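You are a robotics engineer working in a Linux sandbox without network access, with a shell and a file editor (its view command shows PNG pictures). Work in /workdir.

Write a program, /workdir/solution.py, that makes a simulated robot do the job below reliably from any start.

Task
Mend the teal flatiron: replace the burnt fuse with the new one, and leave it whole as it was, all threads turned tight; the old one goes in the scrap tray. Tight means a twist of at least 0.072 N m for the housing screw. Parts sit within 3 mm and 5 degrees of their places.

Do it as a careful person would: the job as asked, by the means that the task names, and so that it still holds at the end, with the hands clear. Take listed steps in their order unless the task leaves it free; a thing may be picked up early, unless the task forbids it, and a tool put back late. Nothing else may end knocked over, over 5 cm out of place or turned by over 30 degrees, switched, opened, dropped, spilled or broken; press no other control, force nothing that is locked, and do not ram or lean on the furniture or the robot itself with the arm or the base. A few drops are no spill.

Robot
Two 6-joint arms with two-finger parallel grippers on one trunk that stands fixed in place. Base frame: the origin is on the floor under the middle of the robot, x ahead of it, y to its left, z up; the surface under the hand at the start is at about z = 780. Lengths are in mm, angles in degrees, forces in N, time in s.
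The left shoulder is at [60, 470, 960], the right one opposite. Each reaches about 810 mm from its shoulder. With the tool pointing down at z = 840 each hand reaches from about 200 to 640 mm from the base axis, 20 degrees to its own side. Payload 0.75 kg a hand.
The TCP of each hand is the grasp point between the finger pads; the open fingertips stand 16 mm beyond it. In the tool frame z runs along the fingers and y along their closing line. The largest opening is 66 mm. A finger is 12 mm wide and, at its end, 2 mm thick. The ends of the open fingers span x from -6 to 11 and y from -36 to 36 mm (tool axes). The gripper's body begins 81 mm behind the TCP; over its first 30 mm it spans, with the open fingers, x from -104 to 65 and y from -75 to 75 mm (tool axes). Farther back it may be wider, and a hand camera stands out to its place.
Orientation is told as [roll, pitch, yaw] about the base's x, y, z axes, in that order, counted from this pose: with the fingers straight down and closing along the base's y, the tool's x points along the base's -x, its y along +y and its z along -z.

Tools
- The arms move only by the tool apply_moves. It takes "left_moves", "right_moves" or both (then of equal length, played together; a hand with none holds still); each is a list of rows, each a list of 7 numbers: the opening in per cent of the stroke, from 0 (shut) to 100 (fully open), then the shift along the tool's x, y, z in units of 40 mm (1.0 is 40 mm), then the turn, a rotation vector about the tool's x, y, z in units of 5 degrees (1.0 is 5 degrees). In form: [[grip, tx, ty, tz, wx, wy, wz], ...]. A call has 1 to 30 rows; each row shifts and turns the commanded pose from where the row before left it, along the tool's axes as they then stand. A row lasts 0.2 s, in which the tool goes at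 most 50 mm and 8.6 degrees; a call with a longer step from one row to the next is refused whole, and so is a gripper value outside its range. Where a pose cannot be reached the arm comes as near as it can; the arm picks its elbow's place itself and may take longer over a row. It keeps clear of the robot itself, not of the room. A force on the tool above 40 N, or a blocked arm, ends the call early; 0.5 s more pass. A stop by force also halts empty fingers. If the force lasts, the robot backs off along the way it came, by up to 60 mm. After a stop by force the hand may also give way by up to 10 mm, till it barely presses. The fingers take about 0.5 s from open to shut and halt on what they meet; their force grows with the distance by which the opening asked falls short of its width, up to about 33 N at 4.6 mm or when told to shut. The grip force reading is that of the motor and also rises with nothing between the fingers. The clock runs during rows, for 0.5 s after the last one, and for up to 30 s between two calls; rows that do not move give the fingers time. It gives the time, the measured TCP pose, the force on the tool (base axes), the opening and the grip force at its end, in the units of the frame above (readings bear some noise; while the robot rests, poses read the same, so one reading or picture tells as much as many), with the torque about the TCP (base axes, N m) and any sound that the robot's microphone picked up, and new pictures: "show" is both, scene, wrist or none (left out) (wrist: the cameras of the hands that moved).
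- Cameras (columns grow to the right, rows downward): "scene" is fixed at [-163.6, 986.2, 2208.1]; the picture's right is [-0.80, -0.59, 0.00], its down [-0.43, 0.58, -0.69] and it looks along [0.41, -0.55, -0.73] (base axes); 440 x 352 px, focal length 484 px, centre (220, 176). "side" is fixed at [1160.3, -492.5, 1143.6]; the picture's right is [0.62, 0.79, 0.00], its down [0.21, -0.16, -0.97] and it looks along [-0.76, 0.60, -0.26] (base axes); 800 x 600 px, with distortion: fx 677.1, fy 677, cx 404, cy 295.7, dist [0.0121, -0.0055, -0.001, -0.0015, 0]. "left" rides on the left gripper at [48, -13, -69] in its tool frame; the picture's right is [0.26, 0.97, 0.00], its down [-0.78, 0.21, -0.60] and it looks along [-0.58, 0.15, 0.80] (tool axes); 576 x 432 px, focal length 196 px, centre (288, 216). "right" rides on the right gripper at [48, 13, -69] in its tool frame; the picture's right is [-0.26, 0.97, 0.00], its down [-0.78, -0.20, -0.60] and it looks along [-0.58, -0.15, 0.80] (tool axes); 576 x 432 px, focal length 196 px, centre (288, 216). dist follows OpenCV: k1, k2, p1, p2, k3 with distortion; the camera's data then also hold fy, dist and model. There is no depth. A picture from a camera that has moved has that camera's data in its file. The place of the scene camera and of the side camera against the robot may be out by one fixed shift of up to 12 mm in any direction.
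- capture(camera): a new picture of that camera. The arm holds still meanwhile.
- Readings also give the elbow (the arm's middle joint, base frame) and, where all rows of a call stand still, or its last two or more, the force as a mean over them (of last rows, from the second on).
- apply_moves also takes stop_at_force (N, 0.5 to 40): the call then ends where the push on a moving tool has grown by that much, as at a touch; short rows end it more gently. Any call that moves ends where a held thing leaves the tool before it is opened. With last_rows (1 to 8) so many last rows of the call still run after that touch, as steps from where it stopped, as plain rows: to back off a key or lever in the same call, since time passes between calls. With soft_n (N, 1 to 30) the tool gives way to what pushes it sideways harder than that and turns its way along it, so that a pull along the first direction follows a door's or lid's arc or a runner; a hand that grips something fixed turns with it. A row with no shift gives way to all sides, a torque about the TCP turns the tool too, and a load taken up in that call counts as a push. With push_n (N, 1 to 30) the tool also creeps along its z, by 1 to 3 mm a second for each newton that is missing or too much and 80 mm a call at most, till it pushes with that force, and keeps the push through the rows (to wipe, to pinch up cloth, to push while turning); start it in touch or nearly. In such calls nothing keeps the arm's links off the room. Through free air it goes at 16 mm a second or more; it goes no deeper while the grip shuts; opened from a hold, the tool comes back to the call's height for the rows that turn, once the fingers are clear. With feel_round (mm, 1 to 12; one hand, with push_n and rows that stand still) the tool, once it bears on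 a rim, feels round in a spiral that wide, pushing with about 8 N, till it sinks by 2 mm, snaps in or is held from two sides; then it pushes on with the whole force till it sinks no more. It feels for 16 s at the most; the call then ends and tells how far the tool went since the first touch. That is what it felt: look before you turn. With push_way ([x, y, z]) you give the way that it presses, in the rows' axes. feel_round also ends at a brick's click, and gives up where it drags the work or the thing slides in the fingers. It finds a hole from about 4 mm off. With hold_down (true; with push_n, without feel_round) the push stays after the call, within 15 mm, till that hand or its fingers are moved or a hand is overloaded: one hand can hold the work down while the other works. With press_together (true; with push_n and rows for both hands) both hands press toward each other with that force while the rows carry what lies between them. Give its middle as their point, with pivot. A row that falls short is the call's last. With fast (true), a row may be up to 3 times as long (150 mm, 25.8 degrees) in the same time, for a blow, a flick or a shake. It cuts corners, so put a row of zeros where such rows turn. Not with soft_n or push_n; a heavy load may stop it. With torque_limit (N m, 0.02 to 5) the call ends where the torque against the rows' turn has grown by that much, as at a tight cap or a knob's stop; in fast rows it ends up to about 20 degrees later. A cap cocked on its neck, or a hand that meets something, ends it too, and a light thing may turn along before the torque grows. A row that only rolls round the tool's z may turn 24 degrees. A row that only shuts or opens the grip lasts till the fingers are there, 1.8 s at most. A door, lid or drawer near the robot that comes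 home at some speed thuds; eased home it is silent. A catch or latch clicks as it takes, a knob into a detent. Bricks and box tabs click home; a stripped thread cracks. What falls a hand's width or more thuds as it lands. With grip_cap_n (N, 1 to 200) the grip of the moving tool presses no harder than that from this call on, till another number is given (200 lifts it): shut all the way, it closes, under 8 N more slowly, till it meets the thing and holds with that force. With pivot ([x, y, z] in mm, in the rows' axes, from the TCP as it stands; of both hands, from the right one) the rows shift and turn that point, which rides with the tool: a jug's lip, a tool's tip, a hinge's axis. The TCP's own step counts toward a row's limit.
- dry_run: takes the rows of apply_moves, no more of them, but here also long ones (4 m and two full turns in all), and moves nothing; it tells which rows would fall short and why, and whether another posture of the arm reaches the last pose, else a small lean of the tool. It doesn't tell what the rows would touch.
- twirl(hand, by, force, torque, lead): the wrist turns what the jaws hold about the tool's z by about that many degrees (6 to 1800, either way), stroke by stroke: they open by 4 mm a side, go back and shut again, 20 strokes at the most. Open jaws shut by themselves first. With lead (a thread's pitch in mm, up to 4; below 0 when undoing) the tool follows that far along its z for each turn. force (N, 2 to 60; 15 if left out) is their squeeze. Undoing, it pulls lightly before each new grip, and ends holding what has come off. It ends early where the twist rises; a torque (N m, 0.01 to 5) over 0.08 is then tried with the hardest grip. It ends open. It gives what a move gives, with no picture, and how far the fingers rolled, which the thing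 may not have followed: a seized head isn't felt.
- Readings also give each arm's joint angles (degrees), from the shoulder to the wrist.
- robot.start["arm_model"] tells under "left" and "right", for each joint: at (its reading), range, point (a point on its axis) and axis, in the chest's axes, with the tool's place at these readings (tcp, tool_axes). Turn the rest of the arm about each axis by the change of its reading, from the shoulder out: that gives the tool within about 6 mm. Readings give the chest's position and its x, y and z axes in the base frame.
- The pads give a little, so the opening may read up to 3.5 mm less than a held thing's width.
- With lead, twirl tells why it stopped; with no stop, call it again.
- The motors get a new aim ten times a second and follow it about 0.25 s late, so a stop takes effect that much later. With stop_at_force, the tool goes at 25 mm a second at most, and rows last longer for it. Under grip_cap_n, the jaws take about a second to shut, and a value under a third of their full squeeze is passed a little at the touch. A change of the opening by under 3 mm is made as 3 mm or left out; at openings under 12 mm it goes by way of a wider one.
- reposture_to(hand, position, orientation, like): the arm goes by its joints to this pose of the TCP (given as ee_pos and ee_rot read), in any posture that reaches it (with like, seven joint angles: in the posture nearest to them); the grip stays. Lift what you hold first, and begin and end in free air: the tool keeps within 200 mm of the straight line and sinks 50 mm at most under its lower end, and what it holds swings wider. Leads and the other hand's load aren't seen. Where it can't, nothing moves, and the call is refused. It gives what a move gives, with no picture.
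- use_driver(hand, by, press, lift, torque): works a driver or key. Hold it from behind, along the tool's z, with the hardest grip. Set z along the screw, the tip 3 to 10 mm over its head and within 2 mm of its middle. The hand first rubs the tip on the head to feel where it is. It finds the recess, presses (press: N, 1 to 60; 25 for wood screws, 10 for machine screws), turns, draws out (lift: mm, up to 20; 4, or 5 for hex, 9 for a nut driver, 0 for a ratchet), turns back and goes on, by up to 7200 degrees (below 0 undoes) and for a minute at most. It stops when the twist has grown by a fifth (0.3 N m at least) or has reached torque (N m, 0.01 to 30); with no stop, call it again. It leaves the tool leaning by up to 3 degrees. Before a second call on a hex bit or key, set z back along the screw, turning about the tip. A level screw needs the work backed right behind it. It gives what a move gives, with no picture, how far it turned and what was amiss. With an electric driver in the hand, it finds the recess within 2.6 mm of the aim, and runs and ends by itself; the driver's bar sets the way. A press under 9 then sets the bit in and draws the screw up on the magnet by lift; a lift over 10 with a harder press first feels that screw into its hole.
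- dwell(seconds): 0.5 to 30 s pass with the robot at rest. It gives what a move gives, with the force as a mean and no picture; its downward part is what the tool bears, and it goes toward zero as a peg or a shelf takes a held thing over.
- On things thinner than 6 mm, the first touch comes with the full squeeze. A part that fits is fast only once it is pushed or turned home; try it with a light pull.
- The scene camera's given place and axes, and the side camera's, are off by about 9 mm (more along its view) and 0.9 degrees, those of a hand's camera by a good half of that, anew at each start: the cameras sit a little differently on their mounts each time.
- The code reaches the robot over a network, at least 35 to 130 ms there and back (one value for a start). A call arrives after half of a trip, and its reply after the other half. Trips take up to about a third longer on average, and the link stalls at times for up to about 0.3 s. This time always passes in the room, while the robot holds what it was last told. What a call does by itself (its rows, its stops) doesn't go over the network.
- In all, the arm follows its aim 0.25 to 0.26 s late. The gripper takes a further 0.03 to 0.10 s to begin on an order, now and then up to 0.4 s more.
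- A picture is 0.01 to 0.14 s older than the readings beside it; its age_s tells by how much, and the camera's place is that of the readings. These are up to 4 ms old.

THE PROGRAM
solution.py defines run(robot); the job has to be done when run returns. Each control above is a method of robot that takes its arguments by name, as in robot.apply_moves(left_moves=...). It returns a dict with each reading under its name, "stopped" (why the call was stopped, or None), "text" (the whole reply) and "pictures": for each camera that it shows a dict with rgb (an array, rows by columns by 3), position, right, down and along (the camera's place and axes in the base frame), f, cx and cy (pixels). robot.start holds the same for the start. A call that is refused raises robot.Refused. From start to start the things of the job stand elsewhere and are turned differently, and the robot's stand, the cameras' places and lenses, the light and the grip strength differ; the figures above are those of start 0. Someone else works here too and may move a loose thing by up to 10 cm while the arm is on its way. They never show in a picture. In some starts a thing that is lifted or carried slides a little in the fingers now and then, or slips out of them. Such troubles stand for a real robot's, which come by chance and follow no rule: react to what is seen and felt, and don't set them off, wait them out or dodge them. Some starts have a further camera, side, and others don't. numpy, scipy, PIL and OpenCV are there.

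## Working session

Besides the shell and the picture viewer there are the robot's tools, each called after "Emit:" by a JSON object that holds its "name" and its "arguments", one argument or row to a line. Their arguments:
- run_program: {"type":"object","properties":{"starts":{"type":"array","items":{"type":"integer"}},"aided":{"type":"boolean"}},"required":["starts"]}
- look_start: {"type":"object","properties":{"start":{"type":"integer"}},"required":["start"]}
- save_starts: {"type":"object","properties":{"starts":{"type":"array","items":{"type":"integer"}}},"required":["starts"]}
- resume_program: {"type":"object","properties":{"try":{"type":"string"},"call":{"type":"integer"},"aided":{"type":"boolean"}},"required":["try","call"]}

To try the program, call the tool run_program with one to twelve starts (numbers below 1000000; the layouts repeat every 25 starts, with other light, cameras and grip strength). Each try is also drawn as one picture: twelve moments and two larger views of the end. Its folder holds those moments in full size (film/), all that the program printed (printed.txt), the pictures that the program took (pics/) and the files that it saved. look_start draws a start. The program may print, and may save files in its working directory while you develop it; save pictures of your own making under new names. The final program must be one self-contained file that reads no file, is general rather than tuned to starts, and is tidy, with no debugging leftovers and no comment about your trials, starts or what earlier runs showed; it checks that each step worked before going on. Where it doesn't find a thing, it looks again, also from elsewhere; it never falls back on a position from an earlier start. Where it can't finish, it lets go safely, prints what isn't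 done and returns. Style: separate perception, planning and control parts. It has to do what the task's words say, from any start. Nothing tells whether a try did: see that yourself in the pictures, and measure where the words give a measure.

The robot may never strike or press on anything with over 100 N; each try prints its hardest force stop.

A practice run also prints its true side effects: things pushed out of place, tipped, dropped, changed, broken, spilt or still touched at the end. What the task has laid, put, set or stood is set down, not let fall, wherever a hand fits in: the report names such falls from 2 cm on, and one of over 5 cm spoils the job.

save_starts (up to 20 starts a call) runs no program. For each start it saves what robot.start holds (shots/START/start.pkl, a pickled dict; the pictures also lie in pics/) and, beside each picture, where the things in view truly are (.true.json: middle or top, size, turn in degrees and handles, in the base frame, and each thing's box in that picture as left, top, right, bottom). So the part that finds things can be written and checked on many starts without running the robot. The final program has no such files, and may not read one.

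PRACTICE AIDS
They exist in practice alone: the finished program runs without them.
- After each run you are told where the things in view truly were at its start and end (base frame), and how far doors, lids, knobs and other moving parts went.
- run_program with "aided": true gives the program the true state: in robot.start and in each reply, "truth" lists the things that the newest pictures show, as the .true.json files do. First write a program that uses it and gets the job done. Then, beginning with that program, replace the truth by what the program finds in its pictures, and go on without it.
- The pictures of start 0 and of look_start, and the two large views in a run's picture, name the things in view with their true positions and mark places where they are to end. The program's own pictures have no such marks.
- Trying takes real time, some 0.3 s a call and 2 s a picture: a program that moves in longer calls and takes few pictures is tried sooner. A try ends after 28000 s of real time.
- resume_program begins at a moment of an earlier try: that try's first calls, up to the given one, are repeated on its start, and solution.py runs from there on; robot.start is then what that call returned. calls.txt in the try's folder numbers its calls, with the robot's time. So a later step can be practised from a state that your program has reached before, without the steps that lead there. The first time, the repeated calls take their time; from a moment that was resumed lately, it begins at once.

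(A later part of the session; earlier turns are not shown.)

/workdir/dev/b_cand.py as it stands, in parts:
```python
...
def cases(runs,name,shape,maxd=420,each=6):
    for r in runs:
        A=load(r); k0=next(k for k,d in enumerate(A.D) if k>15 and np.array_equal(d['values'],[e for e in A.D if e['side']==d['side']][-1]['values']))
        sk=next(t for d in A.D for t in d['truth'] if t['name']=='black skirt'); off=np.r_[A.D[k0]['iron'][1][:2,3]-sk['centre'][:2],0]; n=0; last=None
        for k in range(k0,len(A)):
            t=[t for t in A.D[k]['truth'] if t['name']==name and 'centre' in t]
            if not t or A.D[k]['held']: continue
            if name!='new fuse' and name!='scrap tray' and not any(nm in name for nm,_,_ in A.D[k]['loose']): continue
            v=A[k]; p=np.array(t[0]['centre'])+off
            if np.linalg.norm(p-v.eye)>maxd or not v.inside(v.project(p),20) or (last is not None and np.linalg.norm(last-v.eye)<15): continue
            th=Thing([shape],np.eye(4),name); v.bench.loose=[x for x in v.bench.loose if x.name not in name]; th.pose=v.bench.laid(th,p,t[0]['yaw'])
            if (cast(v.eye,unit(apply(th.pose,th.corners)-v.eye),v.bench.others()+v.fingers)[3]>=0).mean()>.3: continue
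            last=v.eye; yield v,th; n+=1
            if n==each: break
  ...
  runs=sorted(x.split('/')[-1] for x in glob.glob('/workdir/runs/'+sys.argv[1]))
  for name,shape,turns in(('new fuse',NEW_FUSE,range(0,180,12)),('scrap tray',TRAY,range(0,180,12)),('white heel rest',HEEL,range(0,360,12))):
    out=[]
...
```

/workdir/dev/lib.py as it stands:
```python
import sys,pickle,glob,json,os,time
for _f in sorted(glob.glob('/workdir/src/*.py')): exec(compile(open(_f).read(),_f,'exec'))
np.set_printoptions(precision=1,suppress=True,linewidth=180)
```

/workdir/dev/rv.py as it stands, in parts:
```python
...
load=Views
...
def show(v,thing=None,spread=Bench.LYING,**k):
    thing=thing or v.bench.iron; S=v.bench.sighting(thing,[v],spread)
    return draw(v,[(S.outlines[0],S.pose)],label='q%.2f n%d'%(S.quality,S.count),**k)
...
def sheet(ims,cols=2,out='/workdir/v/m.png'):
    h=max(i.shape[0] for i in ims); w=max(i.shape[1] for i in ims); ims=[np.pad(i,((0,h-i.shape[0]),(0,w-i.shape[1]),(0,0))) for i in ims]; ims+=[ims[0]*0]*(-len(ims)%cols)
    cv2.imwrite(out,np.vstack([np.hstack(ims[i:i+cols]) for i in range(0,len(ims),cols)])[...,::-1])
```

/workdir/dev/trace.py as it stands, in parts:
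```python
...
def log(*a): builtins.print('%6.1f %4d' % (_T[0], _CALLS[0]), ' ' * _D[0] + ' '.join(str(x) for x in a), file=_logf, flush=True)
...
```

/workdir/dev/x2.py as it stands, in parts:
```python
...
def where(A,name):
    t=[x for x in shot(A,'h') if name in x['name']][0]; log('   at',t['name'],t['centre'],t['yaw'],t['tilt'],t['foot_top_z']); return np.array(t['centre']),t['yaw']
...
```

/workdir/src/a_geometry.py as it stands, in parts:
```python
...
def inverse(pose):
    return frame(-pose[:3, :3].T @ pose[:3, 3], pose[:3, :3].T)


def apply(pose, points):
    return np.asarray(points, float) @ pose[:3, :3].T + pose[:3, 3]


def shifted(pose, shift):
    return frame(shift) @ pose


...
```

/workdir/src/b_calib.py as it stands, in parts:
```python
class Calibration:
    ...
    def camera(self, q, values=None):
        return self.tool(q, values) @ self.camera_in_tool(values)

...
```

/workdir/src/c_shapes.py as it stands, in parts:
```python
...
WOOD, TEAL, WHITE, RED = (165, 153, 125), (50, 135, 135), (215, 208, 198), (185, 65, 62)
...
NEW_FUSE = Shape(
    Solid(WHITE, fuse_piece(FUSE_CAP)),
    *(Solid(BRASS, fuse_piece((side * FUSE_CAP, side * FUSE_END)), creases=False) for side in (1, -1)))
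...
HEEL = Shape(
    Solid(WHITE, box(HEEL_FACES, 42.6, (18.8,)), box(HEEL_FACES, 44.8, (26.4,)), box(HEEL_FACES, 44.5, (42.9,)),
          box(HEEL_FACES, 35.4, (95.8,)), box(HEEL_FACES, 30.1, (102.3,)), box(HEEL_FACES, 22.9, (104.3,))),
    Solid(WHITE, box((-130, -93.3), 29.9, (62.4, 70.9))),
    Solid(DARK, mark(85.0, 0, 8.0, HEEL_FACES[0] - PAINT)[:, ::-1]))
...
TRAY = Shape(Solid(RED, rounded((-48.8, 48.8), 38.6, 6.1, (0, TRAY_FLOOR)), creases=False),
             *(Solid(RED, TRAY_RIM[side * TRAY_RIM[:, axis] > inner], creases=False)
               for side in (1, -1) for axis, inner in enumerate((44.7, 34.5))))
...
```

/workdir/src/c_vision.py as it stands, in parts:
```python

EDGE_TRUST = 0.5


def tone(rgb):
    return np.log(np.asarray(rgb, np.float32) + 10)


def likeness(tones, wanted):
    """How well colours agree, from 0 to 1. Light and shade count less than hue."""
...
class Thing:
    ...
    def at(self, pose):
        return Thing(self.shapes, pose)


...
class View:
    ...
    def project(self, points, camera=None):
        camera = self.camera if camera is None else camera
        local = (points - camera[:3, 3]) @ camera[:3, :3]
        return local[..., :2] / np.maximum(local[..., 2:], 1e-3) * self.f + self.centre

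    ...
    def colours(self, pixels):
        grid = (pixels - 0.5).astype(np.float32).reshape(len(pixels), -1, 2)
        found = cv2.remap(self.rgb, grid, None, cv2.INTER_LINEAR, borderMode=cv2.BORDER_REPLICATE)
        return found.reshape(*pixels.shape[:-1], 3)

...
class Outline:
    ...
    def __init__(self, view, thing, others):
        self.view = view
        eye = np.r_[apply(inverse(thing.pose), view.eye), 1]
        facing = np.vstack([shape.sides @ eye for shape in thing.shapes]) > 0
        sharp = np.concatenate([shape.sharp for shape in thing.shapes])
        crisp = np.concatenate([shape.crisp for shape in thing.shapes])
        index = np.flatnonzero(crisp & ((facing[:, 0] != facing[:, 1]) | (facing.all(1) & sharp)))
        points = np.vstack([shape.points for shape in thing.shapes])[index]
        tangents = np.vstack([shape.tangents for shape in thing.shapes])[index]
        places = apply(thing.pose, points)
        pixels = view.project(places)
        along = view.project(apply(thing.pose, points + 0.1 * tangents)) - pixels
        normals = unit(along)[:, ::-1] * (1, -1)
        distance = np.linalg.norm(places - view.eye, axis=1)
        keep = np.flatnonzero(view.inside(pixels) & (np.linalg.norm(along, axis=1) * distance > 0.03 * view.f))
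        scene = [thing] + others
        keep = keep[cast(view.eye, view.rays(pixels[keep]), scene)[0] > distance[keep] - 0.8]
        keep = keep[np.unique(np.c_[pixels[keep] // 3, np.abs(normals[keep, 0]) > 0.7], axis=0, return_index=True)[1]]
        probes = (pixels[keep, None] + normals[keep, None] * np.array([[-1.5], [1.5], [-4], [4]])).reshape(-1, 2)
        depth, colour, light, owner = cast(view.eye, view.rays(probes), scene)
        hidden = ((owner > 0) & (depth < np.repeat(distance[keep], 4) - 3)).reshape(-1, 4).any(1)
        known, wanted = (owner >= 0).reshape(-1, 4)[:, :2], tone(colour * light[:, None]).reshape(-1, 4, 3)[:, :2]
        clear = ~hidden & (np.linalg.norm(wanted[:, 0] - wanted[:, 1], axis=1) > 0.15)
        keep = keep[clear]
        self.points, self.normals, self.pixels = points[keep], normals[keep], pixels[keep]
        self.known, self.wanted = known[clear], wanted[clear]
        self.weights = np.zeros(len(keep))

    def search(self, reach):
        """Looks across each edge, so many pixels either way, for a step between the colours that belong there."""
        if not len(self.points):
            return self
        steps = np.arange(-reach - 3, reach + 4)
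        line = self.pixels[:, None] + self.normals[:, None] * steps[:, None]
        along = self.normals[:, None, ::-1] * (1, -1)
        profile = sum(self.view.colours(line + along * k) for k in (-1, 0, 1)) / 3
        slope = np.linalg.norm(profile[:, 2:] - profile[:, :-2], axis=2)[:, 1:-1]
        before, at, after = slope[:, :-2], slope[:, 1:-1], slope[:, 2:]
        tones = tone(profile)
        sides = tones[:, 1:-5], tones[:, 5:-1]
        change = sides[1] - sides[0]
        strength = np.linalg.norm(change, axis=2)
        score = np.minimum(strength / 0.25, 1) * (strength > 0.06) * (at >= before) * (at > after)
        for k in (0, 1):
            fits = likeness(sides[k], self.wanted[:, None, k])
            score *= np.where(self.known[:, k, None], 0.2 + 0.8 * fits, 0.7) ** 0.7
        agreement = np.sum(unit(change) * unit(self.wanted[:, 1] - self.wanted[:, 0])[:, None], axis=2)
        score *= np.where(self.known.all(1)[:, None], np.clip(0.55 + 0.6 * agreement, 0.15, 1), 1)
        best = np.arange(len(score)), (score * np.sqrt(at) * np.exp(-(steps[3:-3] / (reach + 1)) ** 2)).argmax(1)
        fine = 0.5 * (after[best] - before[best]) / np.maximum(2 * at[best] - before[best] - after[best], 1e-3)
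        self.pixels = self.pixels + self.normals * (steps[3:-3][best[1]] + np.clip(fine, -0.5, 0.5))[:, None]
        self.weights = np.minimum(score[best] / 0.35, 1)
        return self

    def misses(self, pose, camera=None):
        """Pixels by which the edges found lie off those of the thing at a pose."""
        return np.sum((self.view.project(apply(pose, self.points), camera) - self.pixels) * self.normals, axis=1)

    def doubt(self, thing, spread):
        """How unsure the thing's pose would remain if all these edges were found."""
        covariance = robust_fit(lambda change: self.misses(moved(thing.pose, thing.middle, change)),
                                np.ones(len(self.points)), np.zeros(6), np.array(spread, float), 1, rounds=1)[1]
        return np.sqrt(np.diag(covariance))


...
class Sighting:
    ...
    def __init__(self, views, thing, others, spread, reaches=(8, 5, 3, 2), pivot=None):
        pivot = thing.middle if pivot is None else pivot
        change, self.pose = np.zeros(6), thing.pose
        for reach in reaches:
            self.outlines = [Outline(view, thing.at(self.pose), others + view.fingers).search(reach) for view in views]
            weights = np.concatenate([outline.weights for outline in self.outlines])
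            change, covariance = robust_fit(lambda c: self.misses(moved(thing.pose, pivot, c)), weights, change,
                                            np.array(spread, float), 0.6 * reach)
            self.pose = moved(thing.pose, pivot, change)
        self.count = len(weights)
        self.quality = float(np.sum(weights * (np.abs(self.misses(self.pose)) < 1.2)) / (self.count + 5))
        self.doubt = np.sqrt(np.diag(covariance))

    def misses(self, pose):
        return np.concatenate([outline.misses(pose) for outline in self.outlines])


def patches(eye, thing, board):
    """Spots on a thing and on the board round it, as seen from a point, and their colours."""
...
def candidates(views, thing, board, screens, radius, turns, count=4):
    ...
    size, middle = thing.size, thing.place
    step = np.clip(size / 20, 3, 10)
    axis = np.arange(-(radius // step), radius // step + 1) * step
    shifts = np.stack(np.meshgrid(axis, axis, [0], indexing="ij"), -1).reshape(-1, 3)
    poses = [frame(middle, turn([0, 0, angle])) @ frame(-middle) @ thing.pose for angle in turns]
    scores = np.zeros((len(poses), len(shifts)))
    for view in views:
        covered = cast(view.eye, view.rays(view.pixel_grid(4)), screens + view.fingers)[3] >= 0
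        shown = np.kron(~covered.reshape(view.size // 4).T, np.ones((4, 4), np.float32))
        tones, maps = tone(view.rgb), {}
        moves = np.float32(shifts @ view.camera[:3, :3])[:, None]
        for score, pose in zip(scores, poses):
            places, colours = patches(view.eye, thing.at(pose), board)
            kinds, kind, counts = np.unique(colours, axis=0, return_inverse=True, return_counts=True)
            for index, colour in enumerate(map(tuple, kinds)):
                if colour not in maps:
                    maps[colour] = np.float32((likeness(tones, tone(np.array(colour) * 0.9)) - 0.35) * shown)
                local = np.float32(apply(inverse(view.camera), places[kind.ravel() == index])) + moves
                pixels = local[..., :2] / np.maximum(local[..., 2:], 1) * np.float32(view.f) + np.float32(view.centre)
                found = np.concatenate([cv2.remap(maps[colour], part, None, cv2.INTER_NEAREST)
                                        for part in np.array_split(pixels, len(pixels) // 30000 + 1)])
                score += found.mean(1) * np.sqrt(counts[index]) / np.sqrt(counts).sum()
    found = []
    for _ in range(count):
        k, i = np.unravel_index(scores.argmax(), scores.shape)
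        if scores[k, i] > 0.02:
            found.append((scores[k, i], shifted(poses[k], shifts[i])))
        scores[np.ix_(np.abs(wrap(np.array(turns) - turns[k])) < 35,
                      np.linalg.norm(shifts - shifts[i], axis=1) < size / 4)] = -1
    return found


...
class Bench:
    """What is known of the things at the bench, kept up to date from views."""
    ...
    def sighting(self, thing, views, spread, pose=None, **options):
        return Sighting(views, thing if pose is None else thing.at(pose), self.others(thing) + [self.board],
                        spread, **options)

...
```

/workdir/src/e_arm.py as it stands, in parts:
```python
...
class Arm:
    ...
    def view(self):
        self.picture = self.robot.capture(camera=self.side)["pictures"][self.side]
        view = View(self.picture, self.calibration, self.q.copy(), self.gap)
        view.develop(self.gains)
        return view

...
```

```bash
cd /workdir; cat > /tmp/a.py <<'E'
import sys; sys.argv=['x']; __name__='x'
exec(open('/workdir/dev/b_cand.py').read())
runs=['054_start%d'%n for n in (25,26,30,33,37,42)]
for name,shape in(('new fuse',NEW_FUSE),('scrap tray',TRAY),('white heel rest',HEEL)):
    R={}
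    for v,th in cases(runs,name,shape,each=2):
        th.pose=v.bench.sighting(th,[v],Bench.LYING).pose
        pl,col=patches(v.eye,th,v.bench.board); c=v.colours(v.project(pl))
        for k in np.unique(col,axis=0):
            m=(col==k).all(1); R.setdefault(tuple(k.astype(int).tolist()),[]).append('%s%.2f'%(np.median(c[m],axis=0).astype(int),likeness(tone(c[m]),tone(k*.9)).mean()))
    for k,x in R.items(): print(name,k,' '.join(x))
E
python3 /tmp/a.py | sed 's/  */ /g;s/\[ /[/g'
```

```text
new fuse (150, 120, 45) [156 130 71]0.42 [124 103 58]0.46 [106 85 45]0.48 [126 105 64]0.39 [130 109 69]0.38 [116 93 51]0.52 [105 88 48]0.49 [262 263 241]0.18 [176 153 89]0.34 [111 94 62]0.38 [112 96 56]0.46 [121 102 52]0.55
new fuse (165, 153, 125) [123 113 89]0.73 [140 130 105]0.87 [113 106 86]0.69 [137 127 102]0.77 [137 125 99]0.81 [137 124 99]0.78 [119 110 88]0.68 [143 130 103]0.79 [125 113 94]0.68 [122 112 90]0.74 [109 104 85]0.71 [107 103 85]0.64
new fuse (215, 208, 198) [221 211 194]0.76 [241 232 214]0.71 [212 209 196]0.89 [216 213 199]0.81 [232 221 200]0.66 [237 223 201]0.62 [223 219 201]0.84 [264 260 246]0.68 [239 230 214]0.76 [203 192 173]0.67 [219 213 194]0.70 [233 233 215]0.72
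scrap tray (165, 153, 125) [142 122 102]0.63 [173 159 135]0.66 [147 132 110]0.72 [164 155 132]0.72 [139 124 102]0.72 [166 156 132]0.68 [151 136 113]0.75 [162 148 127]0.69 [151 135 111]0.74 [169 162 138]0.69 [149 139 116]0.72 [154 143 119]0.62
scrap tray (185, 65, 62) [157 83 82]0.39 [151 66 64]0.60 [159 87 84]0.44 [146 64 60]0.60 [150 76 74]0.49 [160 67 65]0.63 [156 78 74]0.49 [154 66 62]0.61 [148 73 69]0.44 [156 70 68]0.59 [154 70 67]0.57 [147 64 60]0.62
white heel rest (165, 153, 125) [114 107 90]0.51 [94 87 69]0.47 [134 122 96]0.66 [136 124 99]0.50 [150 123 99]0.41
white heel rest (215, 208, 198) [184 179 171]0.69 [157 139 118]0.35 [206 201 189]0.80 [188 186 173]0.56 [178 165 147]0.61
white heel rest (36, 36, 36) [42 36 28]0.11
```

```bash
cd /workdir; python3 - <<'E'
p='src/c_vision.py'; s=open(p).read()
old=s[s.index("        tones, maps = tone(view.rgb), {}"):s.index("    found = []\n    for _ in range(count):")]
new='''        tones = tone(view.rgb)
        fits = {colour: likeness(tones, tone(np.array(colour) * 0.9)) ** 2
                for colour in {solid.colour for solid in thing.solids} | {WOOD}}
        maps = {colour: np.float32(np.where(shown, fit / (sum(fits.values()) + 0.06), UNSEEN))
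                for colour, fit in fits.items()}
        moves = np.float32(shifts @ view.camera[:3, :3])[:, None]
        for score, pose in zip(scores, poses):
            places, colours = patches(view.eye, thing.at(pose), board)
            kinds, kind, counts = np.unique(colours, axis=0, return_inverse=True, return_counts=True)
            for index, colour in enumerate(map(tuple, kinds)):
                local = np.float32(apply(inverse(view.camera), places[kind.ravel() == index])) + moves
                pixels = local[..., :2] / np.maximum(local[..., 2:], 1) * np.float32(view.f) + np.float32(view.centre)
                found = np.concatenate([cv2.remap(maps[colour], part, None, cv2.INTER_NEAREST, borderValue=UNSEEN)
                                        for part in np.array_split(pixels, len(pixels) // 30000 + 1)])
                score += np.log(found.mean(1) + 0.02) * np.sqrt(counts[index]) / np.sqrt(counts).sum()
    scores = np.exp(scores / len(views))
'''
s=s.replace(old,new).replace("if scores[k, i] > 0.02:","if scores[k, i] > 1.5 * UNSEEN:").replace("EDGE_TRUST = 0.5\n","EDGE_TRUST = 0.5\nUNSEEN = 0.12\n")
s=s.replace("np.ones((4, 4), np.float32))","np.ones((4, 4), bool))")
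open(p,'w').write(s)
E
time python3 dev/b_cand.py '054*' | sed 's/ d[0-9]*//g; s/ q[0-9.]*//g; s/0\././g'
```

```text
new fuse 25 v18 .64/.00 | 25 v21 .64/.00 | 25 v23 .56/.00 | 25 v27 .67/.37 | 26 v19 .66/.00 | 26 v22 .65/.00 | 26 v28 .63/.00 | 26 v29 .60/.00 | 30 v18 .61/.37 | 30 v21 .62/.00 | 30 v22 .56/.35 | 30 v23 .55/.38 | 33 v19 .67/.40 | 33 v22 .53/.40 | 33 v25 .61/.00 | 33 v30 .54/.45 | 37 v23 .57/.44 | 37 v26 .58/.45 | 37 v28 .43/.38 | 37 v34 .55/.43 | 42 v18 .65/.00 | 42 v19 .68/.00 | 42 v20 .64/.00 | 42 v24 .60/.00
scrap tray 25 v18 .64/.65 | 25 v19 .76/.71 | 25 v20 .65/.65 | 25 v21 .59/.58 | 26 v19 .70/.66 | 26 v20 .76/.00 | 26 v21 .70/.66 | 26 v23 .80/.00 | 30 v18 .74/.69 | 30 v19 .77/.71 | 30 v20 .74/.70 | 30 v22 .73/.68 | 33 v19 .75/.69 | 33 v20 .79/.68 | 33 v21 .76/.70 | 33 v22 .72/.66 | 37 v20 .70/.67 | 37 v21 .75/.71 | 37 v23 .73/.00 | 37 v25 .82/.74 | 42 v18 .75/.69 | 42 v19 .77/.72 | 42 v20 .75/.70 | 42 v21 .75/.68
white heel rest 25 v26 .57/.58 | 25 v46 .43/.38 | 26 v27 .50/.54 | 30 v26 .53/.55 | 42 v41 .55/.56
real	0m57.641s
user	1m1.832s
sys	0m2.490s
```

```bash
cd /workdir; python3 - <<'E'
p='src/c_vision.py'; s=open(p).read()
s=s.replace("""        known, wanted = (owner >= 0).reshape(-1, 4)[:, :2], tone(colour * light[:, None]).reshape(-1, 4, 3)[:, :2]
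        clear = ~hidden & (np.linalg.norm(wanted[:, 0] - wanted[:, 1], axis=1) > 0.15)
        keep = keep[clear]
        self.points, self.normals, self.pixels = points[keep], normals[keep], pixels[keep]
        self.known, self.wanted = known[clear], wanted[clear]
""","""        known, wanted = (owner >= 0).reshape(-1, 4), tone(colour * light[:, None]).reshape(-1, 4, 3)
        clear = ~hidden & (np.linalg.norm(wanted[:, 0] - wanted[:, 1], axis=1) > 0.15)
        keep, known, wanted = keep[clear], known[clear], wanted[clear]
        self.points, self.normals, self.pixels = points[keep], normals[keep], pixels[keep]
        self.known, self.wanted = known[:, :2], wanted[:, :2]
        crowded = (np.linalg.norm(wanted[:, :2] - wanted[:, 2:], axis=2) > 0.5).any(1)
        self.worth = np.where(crowded, 0.35, 1.0)
""")
s=s.replace("self.weights = np.minimum(score[best] / 0.35, 1)","self.weights = np.minimum(score[best] / 0.35, 1) * self.worth")
s=s.replace("np.ones(len(self.points)), np.zeros(6), np.array(spread, float), 1, rounds=1)[1]","self.worth, np.zeros(6), np.array(spread, float), 1, rounds=1)[1]")
s=s.replace("""        self.quality = float(np.sum(weights * (np.abs(self.misses(self.pose)) < 1.2)) / (self.count + 5))
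""","""        worth = sum(outline.worth.sum() for outline in self.outlines)
        self.quality = float(np.sum(weights * (np.abs(self.misses(self.pose)) < 1.2)) / (worth + 4))
""")
open(p,'w').write(s)
E
cat > /tmp/a.py <<'E'
exec(open('/workdir/dev/rv.py').read())
ims=[]
for n,ks in((30,(28,33,41,42)),(26,(29,34,36,44,47)),(25,(30,35,41,42,43,44,45,46)),(42,(43,46))):
    A=load('054_start%d'%n); o=[]
    for k in ks:
        v=A[k]; B=v.bench; s=B.sighting(B.iron,[v],Bench.LYING); w=[B.sighting(B.iron,[v],(.1,)*6,shifted(s.pose,d)).quality for d in((3,0,0),(0,4,0))]
        o.append('v%d q%.2f n%d wrong %.2f %.2f'%(k,s.quality,s.count,*w))
    print(n,' | '.join(o))
A=load('054_start26');B=load('054_start25')
sheet([show(v,s=1.3,gam=.6) for v in (A[29],A[36],B[43],B[44])])
E
python3 /tmp/a.py
```

```text
30 v28 q0.67 n315 wrong 0.31 0.31 | v33 q0.64 n271 wrong 0.33 0.24 | v41 q0.66 n247 wrong 0.10 0.41 | v42 q0.55 n228 wrong 0.12 0.42
26 v29 q0.67 n294 wrong 0.28 0.24 | v34 q0.61 n274 wrong 0.31 0.24 | v36 q0.60 n268 wrong 0.31 0.24 | v44 q0.67 n156 wrong 0.04 0.19 | v47 q0.56 n205 wrong 0.11 0.34
25 v30 q0.72 n275 wrong 0.29 0.26 | v35 q0.70 n278 wrong 0.33 0.31 | v41 q0.66 n255 wrong 0.12 0.34 | v42 q0.61 n240 wrong 0.18 0.35 | v43 q0.60 n250 wrong 0.11 0.34 | v44 q0.73 n215 wrong 0.29 0.52 | v45 q0.33 n343 wrong 0.14 0.31 | v46 q0.81 n334 wrong 0.33 0.48
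42 v43 q0.78 n292 wrong 0.34 0.30 | v46 q0.75 n266 wrong 0.32 0.31
```

View /workdir/v/m.png

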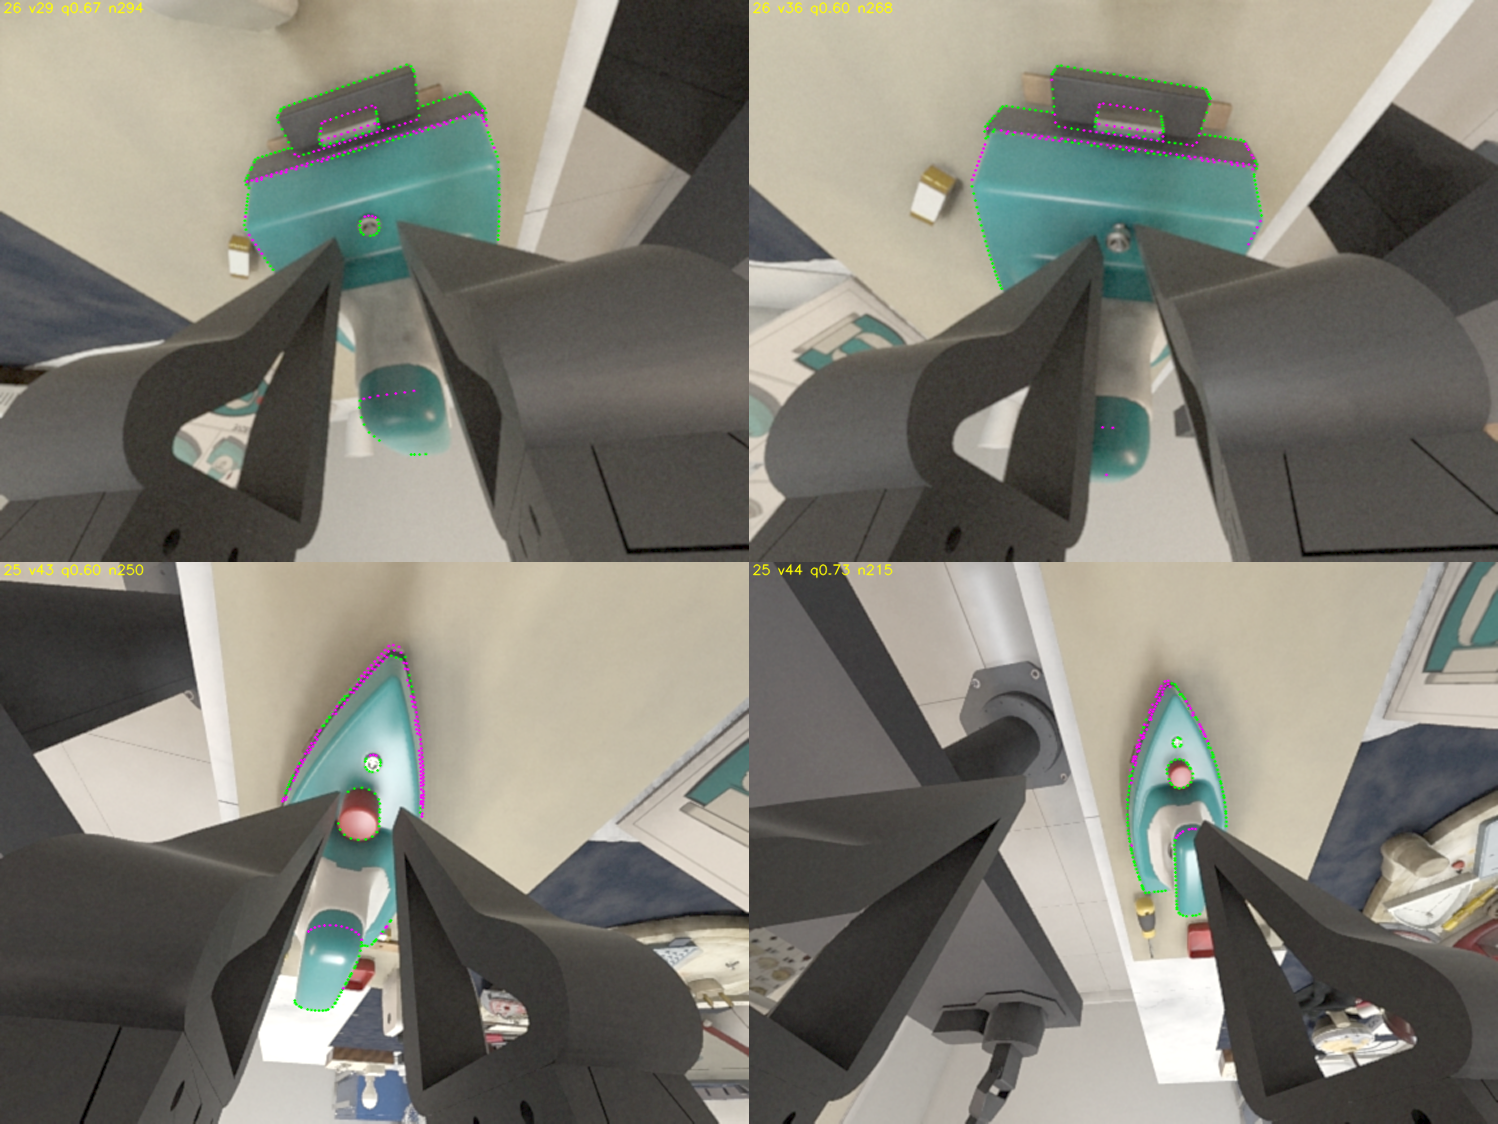

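```bash
cd /workdir; cat dev/fitdims.py
```

```text
"""fit the float literals of src/c_shapes.py to saved views"""
exec(open('/workdir/dev/vis.py').read())
import re
SRC='/workdir/src/c_shapes.py'
src=open(SRC).read(); cut=src.index('# All parts of the iron'); head,body=src[:cut],src[cut:]
pat=re.compile(r'(?<![\w.])\d+\.\d+(?![\w.])')
lits=[m for m in pat.finditer(body)]; D0=np.array([float(m.group()) for m in lits]); ND=len(D0)
def text(D,fmt='%.6f'):
    it=iter(D); return pat.sub(lambda m:fmt%next(it),body)
class S0:
    def __init__(s,c,*k,**o): s.corners=np.vstack(k)
class Sh0:
    def __init__(s,n,*k): s.name=n; s.corners=np.vstack([x.corners for x in k])
G=dict(globals())
def build(D,cheap=False):
    g=dict(G)
    if cheap: g['Solid'],g['Shape']=S0,Sh0
    exec(text(D),g); return {v.name:v for v in g.values() if isinstance(v,(Shape,Sh0))}
NAMES={'skirt':('skirt',(0,0,26)),'tank':('tank',(-15,0,42.5)),'housing':('housing',(-1,0,82)),'needle':('needle',(54,0,49)),'rest':('heel rest',(-117,0,64)),'soleplate':('soleplate',(-15,0,30)),'tray':('scrap tray',(0,0,12))}
POSES={}; VIEWS=[]
def add(key,names,pose,spread):
    if key not in POSES: POSES[key]=dict(names=names,pose=pose,spread=np.array(spread,float),d=np.zeros(6))
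    return key
FLAT=[3,3,.2,.05,.05,2]
add('board',['job board'],P(355,133),[3,3,.01,.01,.01,1])
def episode(v,run,held=(),joined=False):
    ks=['board']; tt={t['name']:t for t in v.truth if 'yaw' in t and 'centre' in t}
    skirt=tt.get('black skirt')
    for n,t in tt.items():
        w=n.split()[-1]
        if w=='fuse': name,c=('new fuse' if 'new' in n else 'burnt fuse'),(-72,0,19.5)
        elif w in NAMES: name,c=NAMES[w]
        else: continue
        if name in held: sp=[3,3,3,3,3,3]
        elif t['tilt']>3: continue
        else: sp=FLAT
        pose=frame(t['centre'],turn([0,0,t['yaw']]))@frame(-np.array(c)); names=[name]
        if name not in held:
            if abs(pose[2,3]-792)<1.8: pose[2,3]=792
            else: sp=[3,3,1.5,.3,.3,2]
        if joined and name in('soleplate','housing','needle'): continue
        if joined and name=='skirt': names=['skirt','soleplate','housing','needle','screws']
        ks.append(add((run,n,tuple(t['centre']),t['yaw'],v.name if name in held else ''),names,pose,sp))
    v.keys=ks; v.d=np.zeros(6); v.run=run; VIEWS.append(v)
for v in whole():
    if v.name=='v44': continue
    v.keys=['board',add('iron',['soleplate','skirt','housing','needle','heel rest','screws'],P(355,133),[2,2,.01,.01,.01,1]),
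            add('new',['new fuse'],frame((461,-13,800),turn([0,0,-53]))@frame((72,0,-19.5)),[2,2,1.5,.5,.5,2]),add('tray',['scrap tray'],P(415,-190,793,-90),[2,2,1,.1,.1,1])]
    v.d=np.zeros(6); v.run='w'; VIEWS.append(v)
R='/workdir/runs/'
for pat_,held,joined in [('012_start5/r[0-5]',(),1),('024_start5/t[01]?',(),0),('026_start5/[ks]0?',(),0),('027_start5/f0?',('burnt fuse',),0),('044_start5/d?',(),1),('051_start5/a0',(),1),('050_start5/a0',(),1),
    ('033_start5/k[01]',('skirt',),0),('033_start5/t[13]',('tank',),0),('033_start5/h[01]',('housing','needle'),0),('010_start5/h[0-4]',('heel rest',),1),('025_start5/a[0-2]',(),0),('026_start5/b[0-2]',(),0),('023_start5/g2',(),1)]:
    for f in sorted(glob.glob(R+pat_+'.pkl')):
        v=pview(f)
        if v.truth: episode(v,pat_[:3],held,joined)
KEYS=list(POSES); NP=ND+6*len(KEYS)+6*len(VIEWS)+12
print(len(VIEWS),'views',len(KEYS),'poses',ND,'dims')
D=D0.copy(); MOUNT={'left':np.zeros(6),'right':np.zeros(6)}
def step(p,d): return p@frame(d[:3],turn(d[3:]))
def posed(k,d=None):
    e=POSES[k]; return moved(e['pose'],e['pivot'],e['d'] if d is None else d)
SH=build(D)
for k,e in POSES.items(): e['pivot']=Thing([SH[n] for n in e['names']],None).middle
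for v in VIEWS:
    v.cam0=v.camera.copy(); v.side='left' if v.calibration is C5['left'] else 'right'
    v.balance(Thing([SH['job board']],posed('board')),[Thing([SH[n] for n in POSES[k]['names']],posed(k)) for k in v.keys[1:]])
def sweep(reach,freach,solve=True,dspread=2.0):
    global D,SH
    SH=build(D); base=build(D,True); dC={n:np.zeros((ND,)+s.corners.shape) for n,s in base.items()}
    for i in range(ND):
        E=D.copy(); E[i]+=.01
        for n,s in build(E,True).items(): dC[n][i]=(s.corners-base[n].corners)/.01 if s.corners.shape==base[n].corners.shape else 0
    H=np.zeros((NP,NP)); g=np.zeros(NP); stats={}
    for vi,v in enumerate(VIEWS):
        v.camera=step(v.cam0,v.d); v.eye=v.camera[:3,3]
        tool=step(v.camera@inverse(v.cam0)@v.tool,MOUNT[v.side])
        def fing(tool): return [Thing([SH['finger']],t.pose) for t in fingers_of(tool,v.gap)]
        v.fingers=fing(tool); things=[Thing([SH[n] for n in POSES[k]['names']],posed(k)) for k in v.keys]; v.out=[]
        for ti,th in enumerate(things+v.fingers):
            isf=ti>=len(things); r=freach if isf else reach
            o=Outline(v,th,[t for t in things+v.fingers if t is not th]).search(r)
            if not len(o.points): continue
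            v.out.append((o,th.pose)); m=o.misses(th.pose)
            cols=[];J=[]
            dP=np.concatenate([dC[s.name][:,s.ends[:,0]]*(1-s.shares[:,None])+dC[s.name][:,s.ends[:,1]]*s.shares[:,None] for s in th.shapes],1)[:,o.index]
            owner=np.concatenate([[s.name]*len(s.points) for s in th.shapes])[o.index]
            grad=np.column_stack([(o.misses(th.pose@frame(e*.01))-m)/.01 for e in np.eye(3)])
            Jd=np.einsum('dnk,nk->nd',dP,grad); used=np.flatnonzero(np.abs(Jd).max(0)>0); cols+=list(used); J.append(Jd[:,used])
            if isf:
                J.append(np.column_stack([(o.misses(fing(step(tool,e*.01))[ti-len(things)].pose)-m)/.01 for e in np.eye(6)])); c0=NP-12+6*(v.side=='right'); cols+=list(range(c0,c0+6))
            else:
                k=v.keys[ti]; J.append(np.column_stack([(o.misses(posed(k,POSES[k]['d']+e*.01))-m)/.01 for e in np.eye(6)])); c0=ND+6*KEYS.index(k); cols+=list(range(c0,c0+6))
                J.append(np.column_stack([(o.misses(th.pose,step(v.cam0,v.d+e*.01))-m)/.01 for e in np.eye(6)])); c0=ND+6*len(KEYS)+6*vi; cols+=list(range(c0,c0+6))
            J=np.hstack(J); w=o.weights/(1+(m/(.45*r))**2)**2*(.05 if isf else .5)
            H[np.ix_(cols,cols)]+=J.T@(J*w[:,None]); g[cols]+=J.T@(m*w)
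            for n in set(owner): s=stats.setdefault(n,[0,0]); s[0]+=np.sum((o.weights*(np.abs(m)<1.2))[owner==n]); s[1]+=np.sum(owner==n)
    print(reach,' '.join('%s %.2f'%(n[:8],a/b) for n,(a,b) in sorted(stats.items())),flush=True)
    if not solve: return
    sp=np.r_[np.full(ND,dspread),np.concatenate([POSES[k]['spread'] for k in KEYS]),np.tile([.3,.3,.3,.06,.06,.06],len(VIEWS)),[.1,.1,.1,.03,.03,.03],[1,1,1,.2,.2,.2]]
    x=np.r_[D-D0,np.concatenate([POSES[k]['d'] for k in KEYS]),np.concatenate([v.d for v in VIEWS]),MOUNT['left'],MOUNT['right']]
    damp=np.r_[np.full(ND,1.),np.zeros(NP-ND)]
    dx=-np.linalg.solve(H+np.diag(1/sp**2+damp),g+x/sp**2); x=x+dx
    D=np.maximum(D0+x[:ND],.05)
    for i,k in enumerate(KEYS): POSES[k]['d']=x[ND+6*i:ND+6*i+6]
    for i,v in enumerate(VIEWS): v.d=x[ND+6*len(KEYS)+6*i:][:6]
    MOUNT['left'],MOUNT['right']=x[-12:-6],x[-6:]
if __name__=='__main__':
    sched=eval(sys.argv[1])
    for k,(r,fr) in enumerate(sched): sweep(r,fr,dspread=.01 if k<2 else 3.)
    sweep(2,2,False); print(MOUNT)
    open('/workdir/dev/fitted.py','w').write(head+text(D,'%.1f'))
    os.makedirs('/workdir/v/f',exist_ok=True)
    for v in VIEWS: cv2.imwrite('/workdir/v/f/%s_%s.png'%(v.run,v.name),draw(v,v.out,s=2,label=v.run)[...,::-1])
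    pickle.dump({k:posed(k) for k in KEYS},open('/workdir/data/poses5.pkl','wb'))
```

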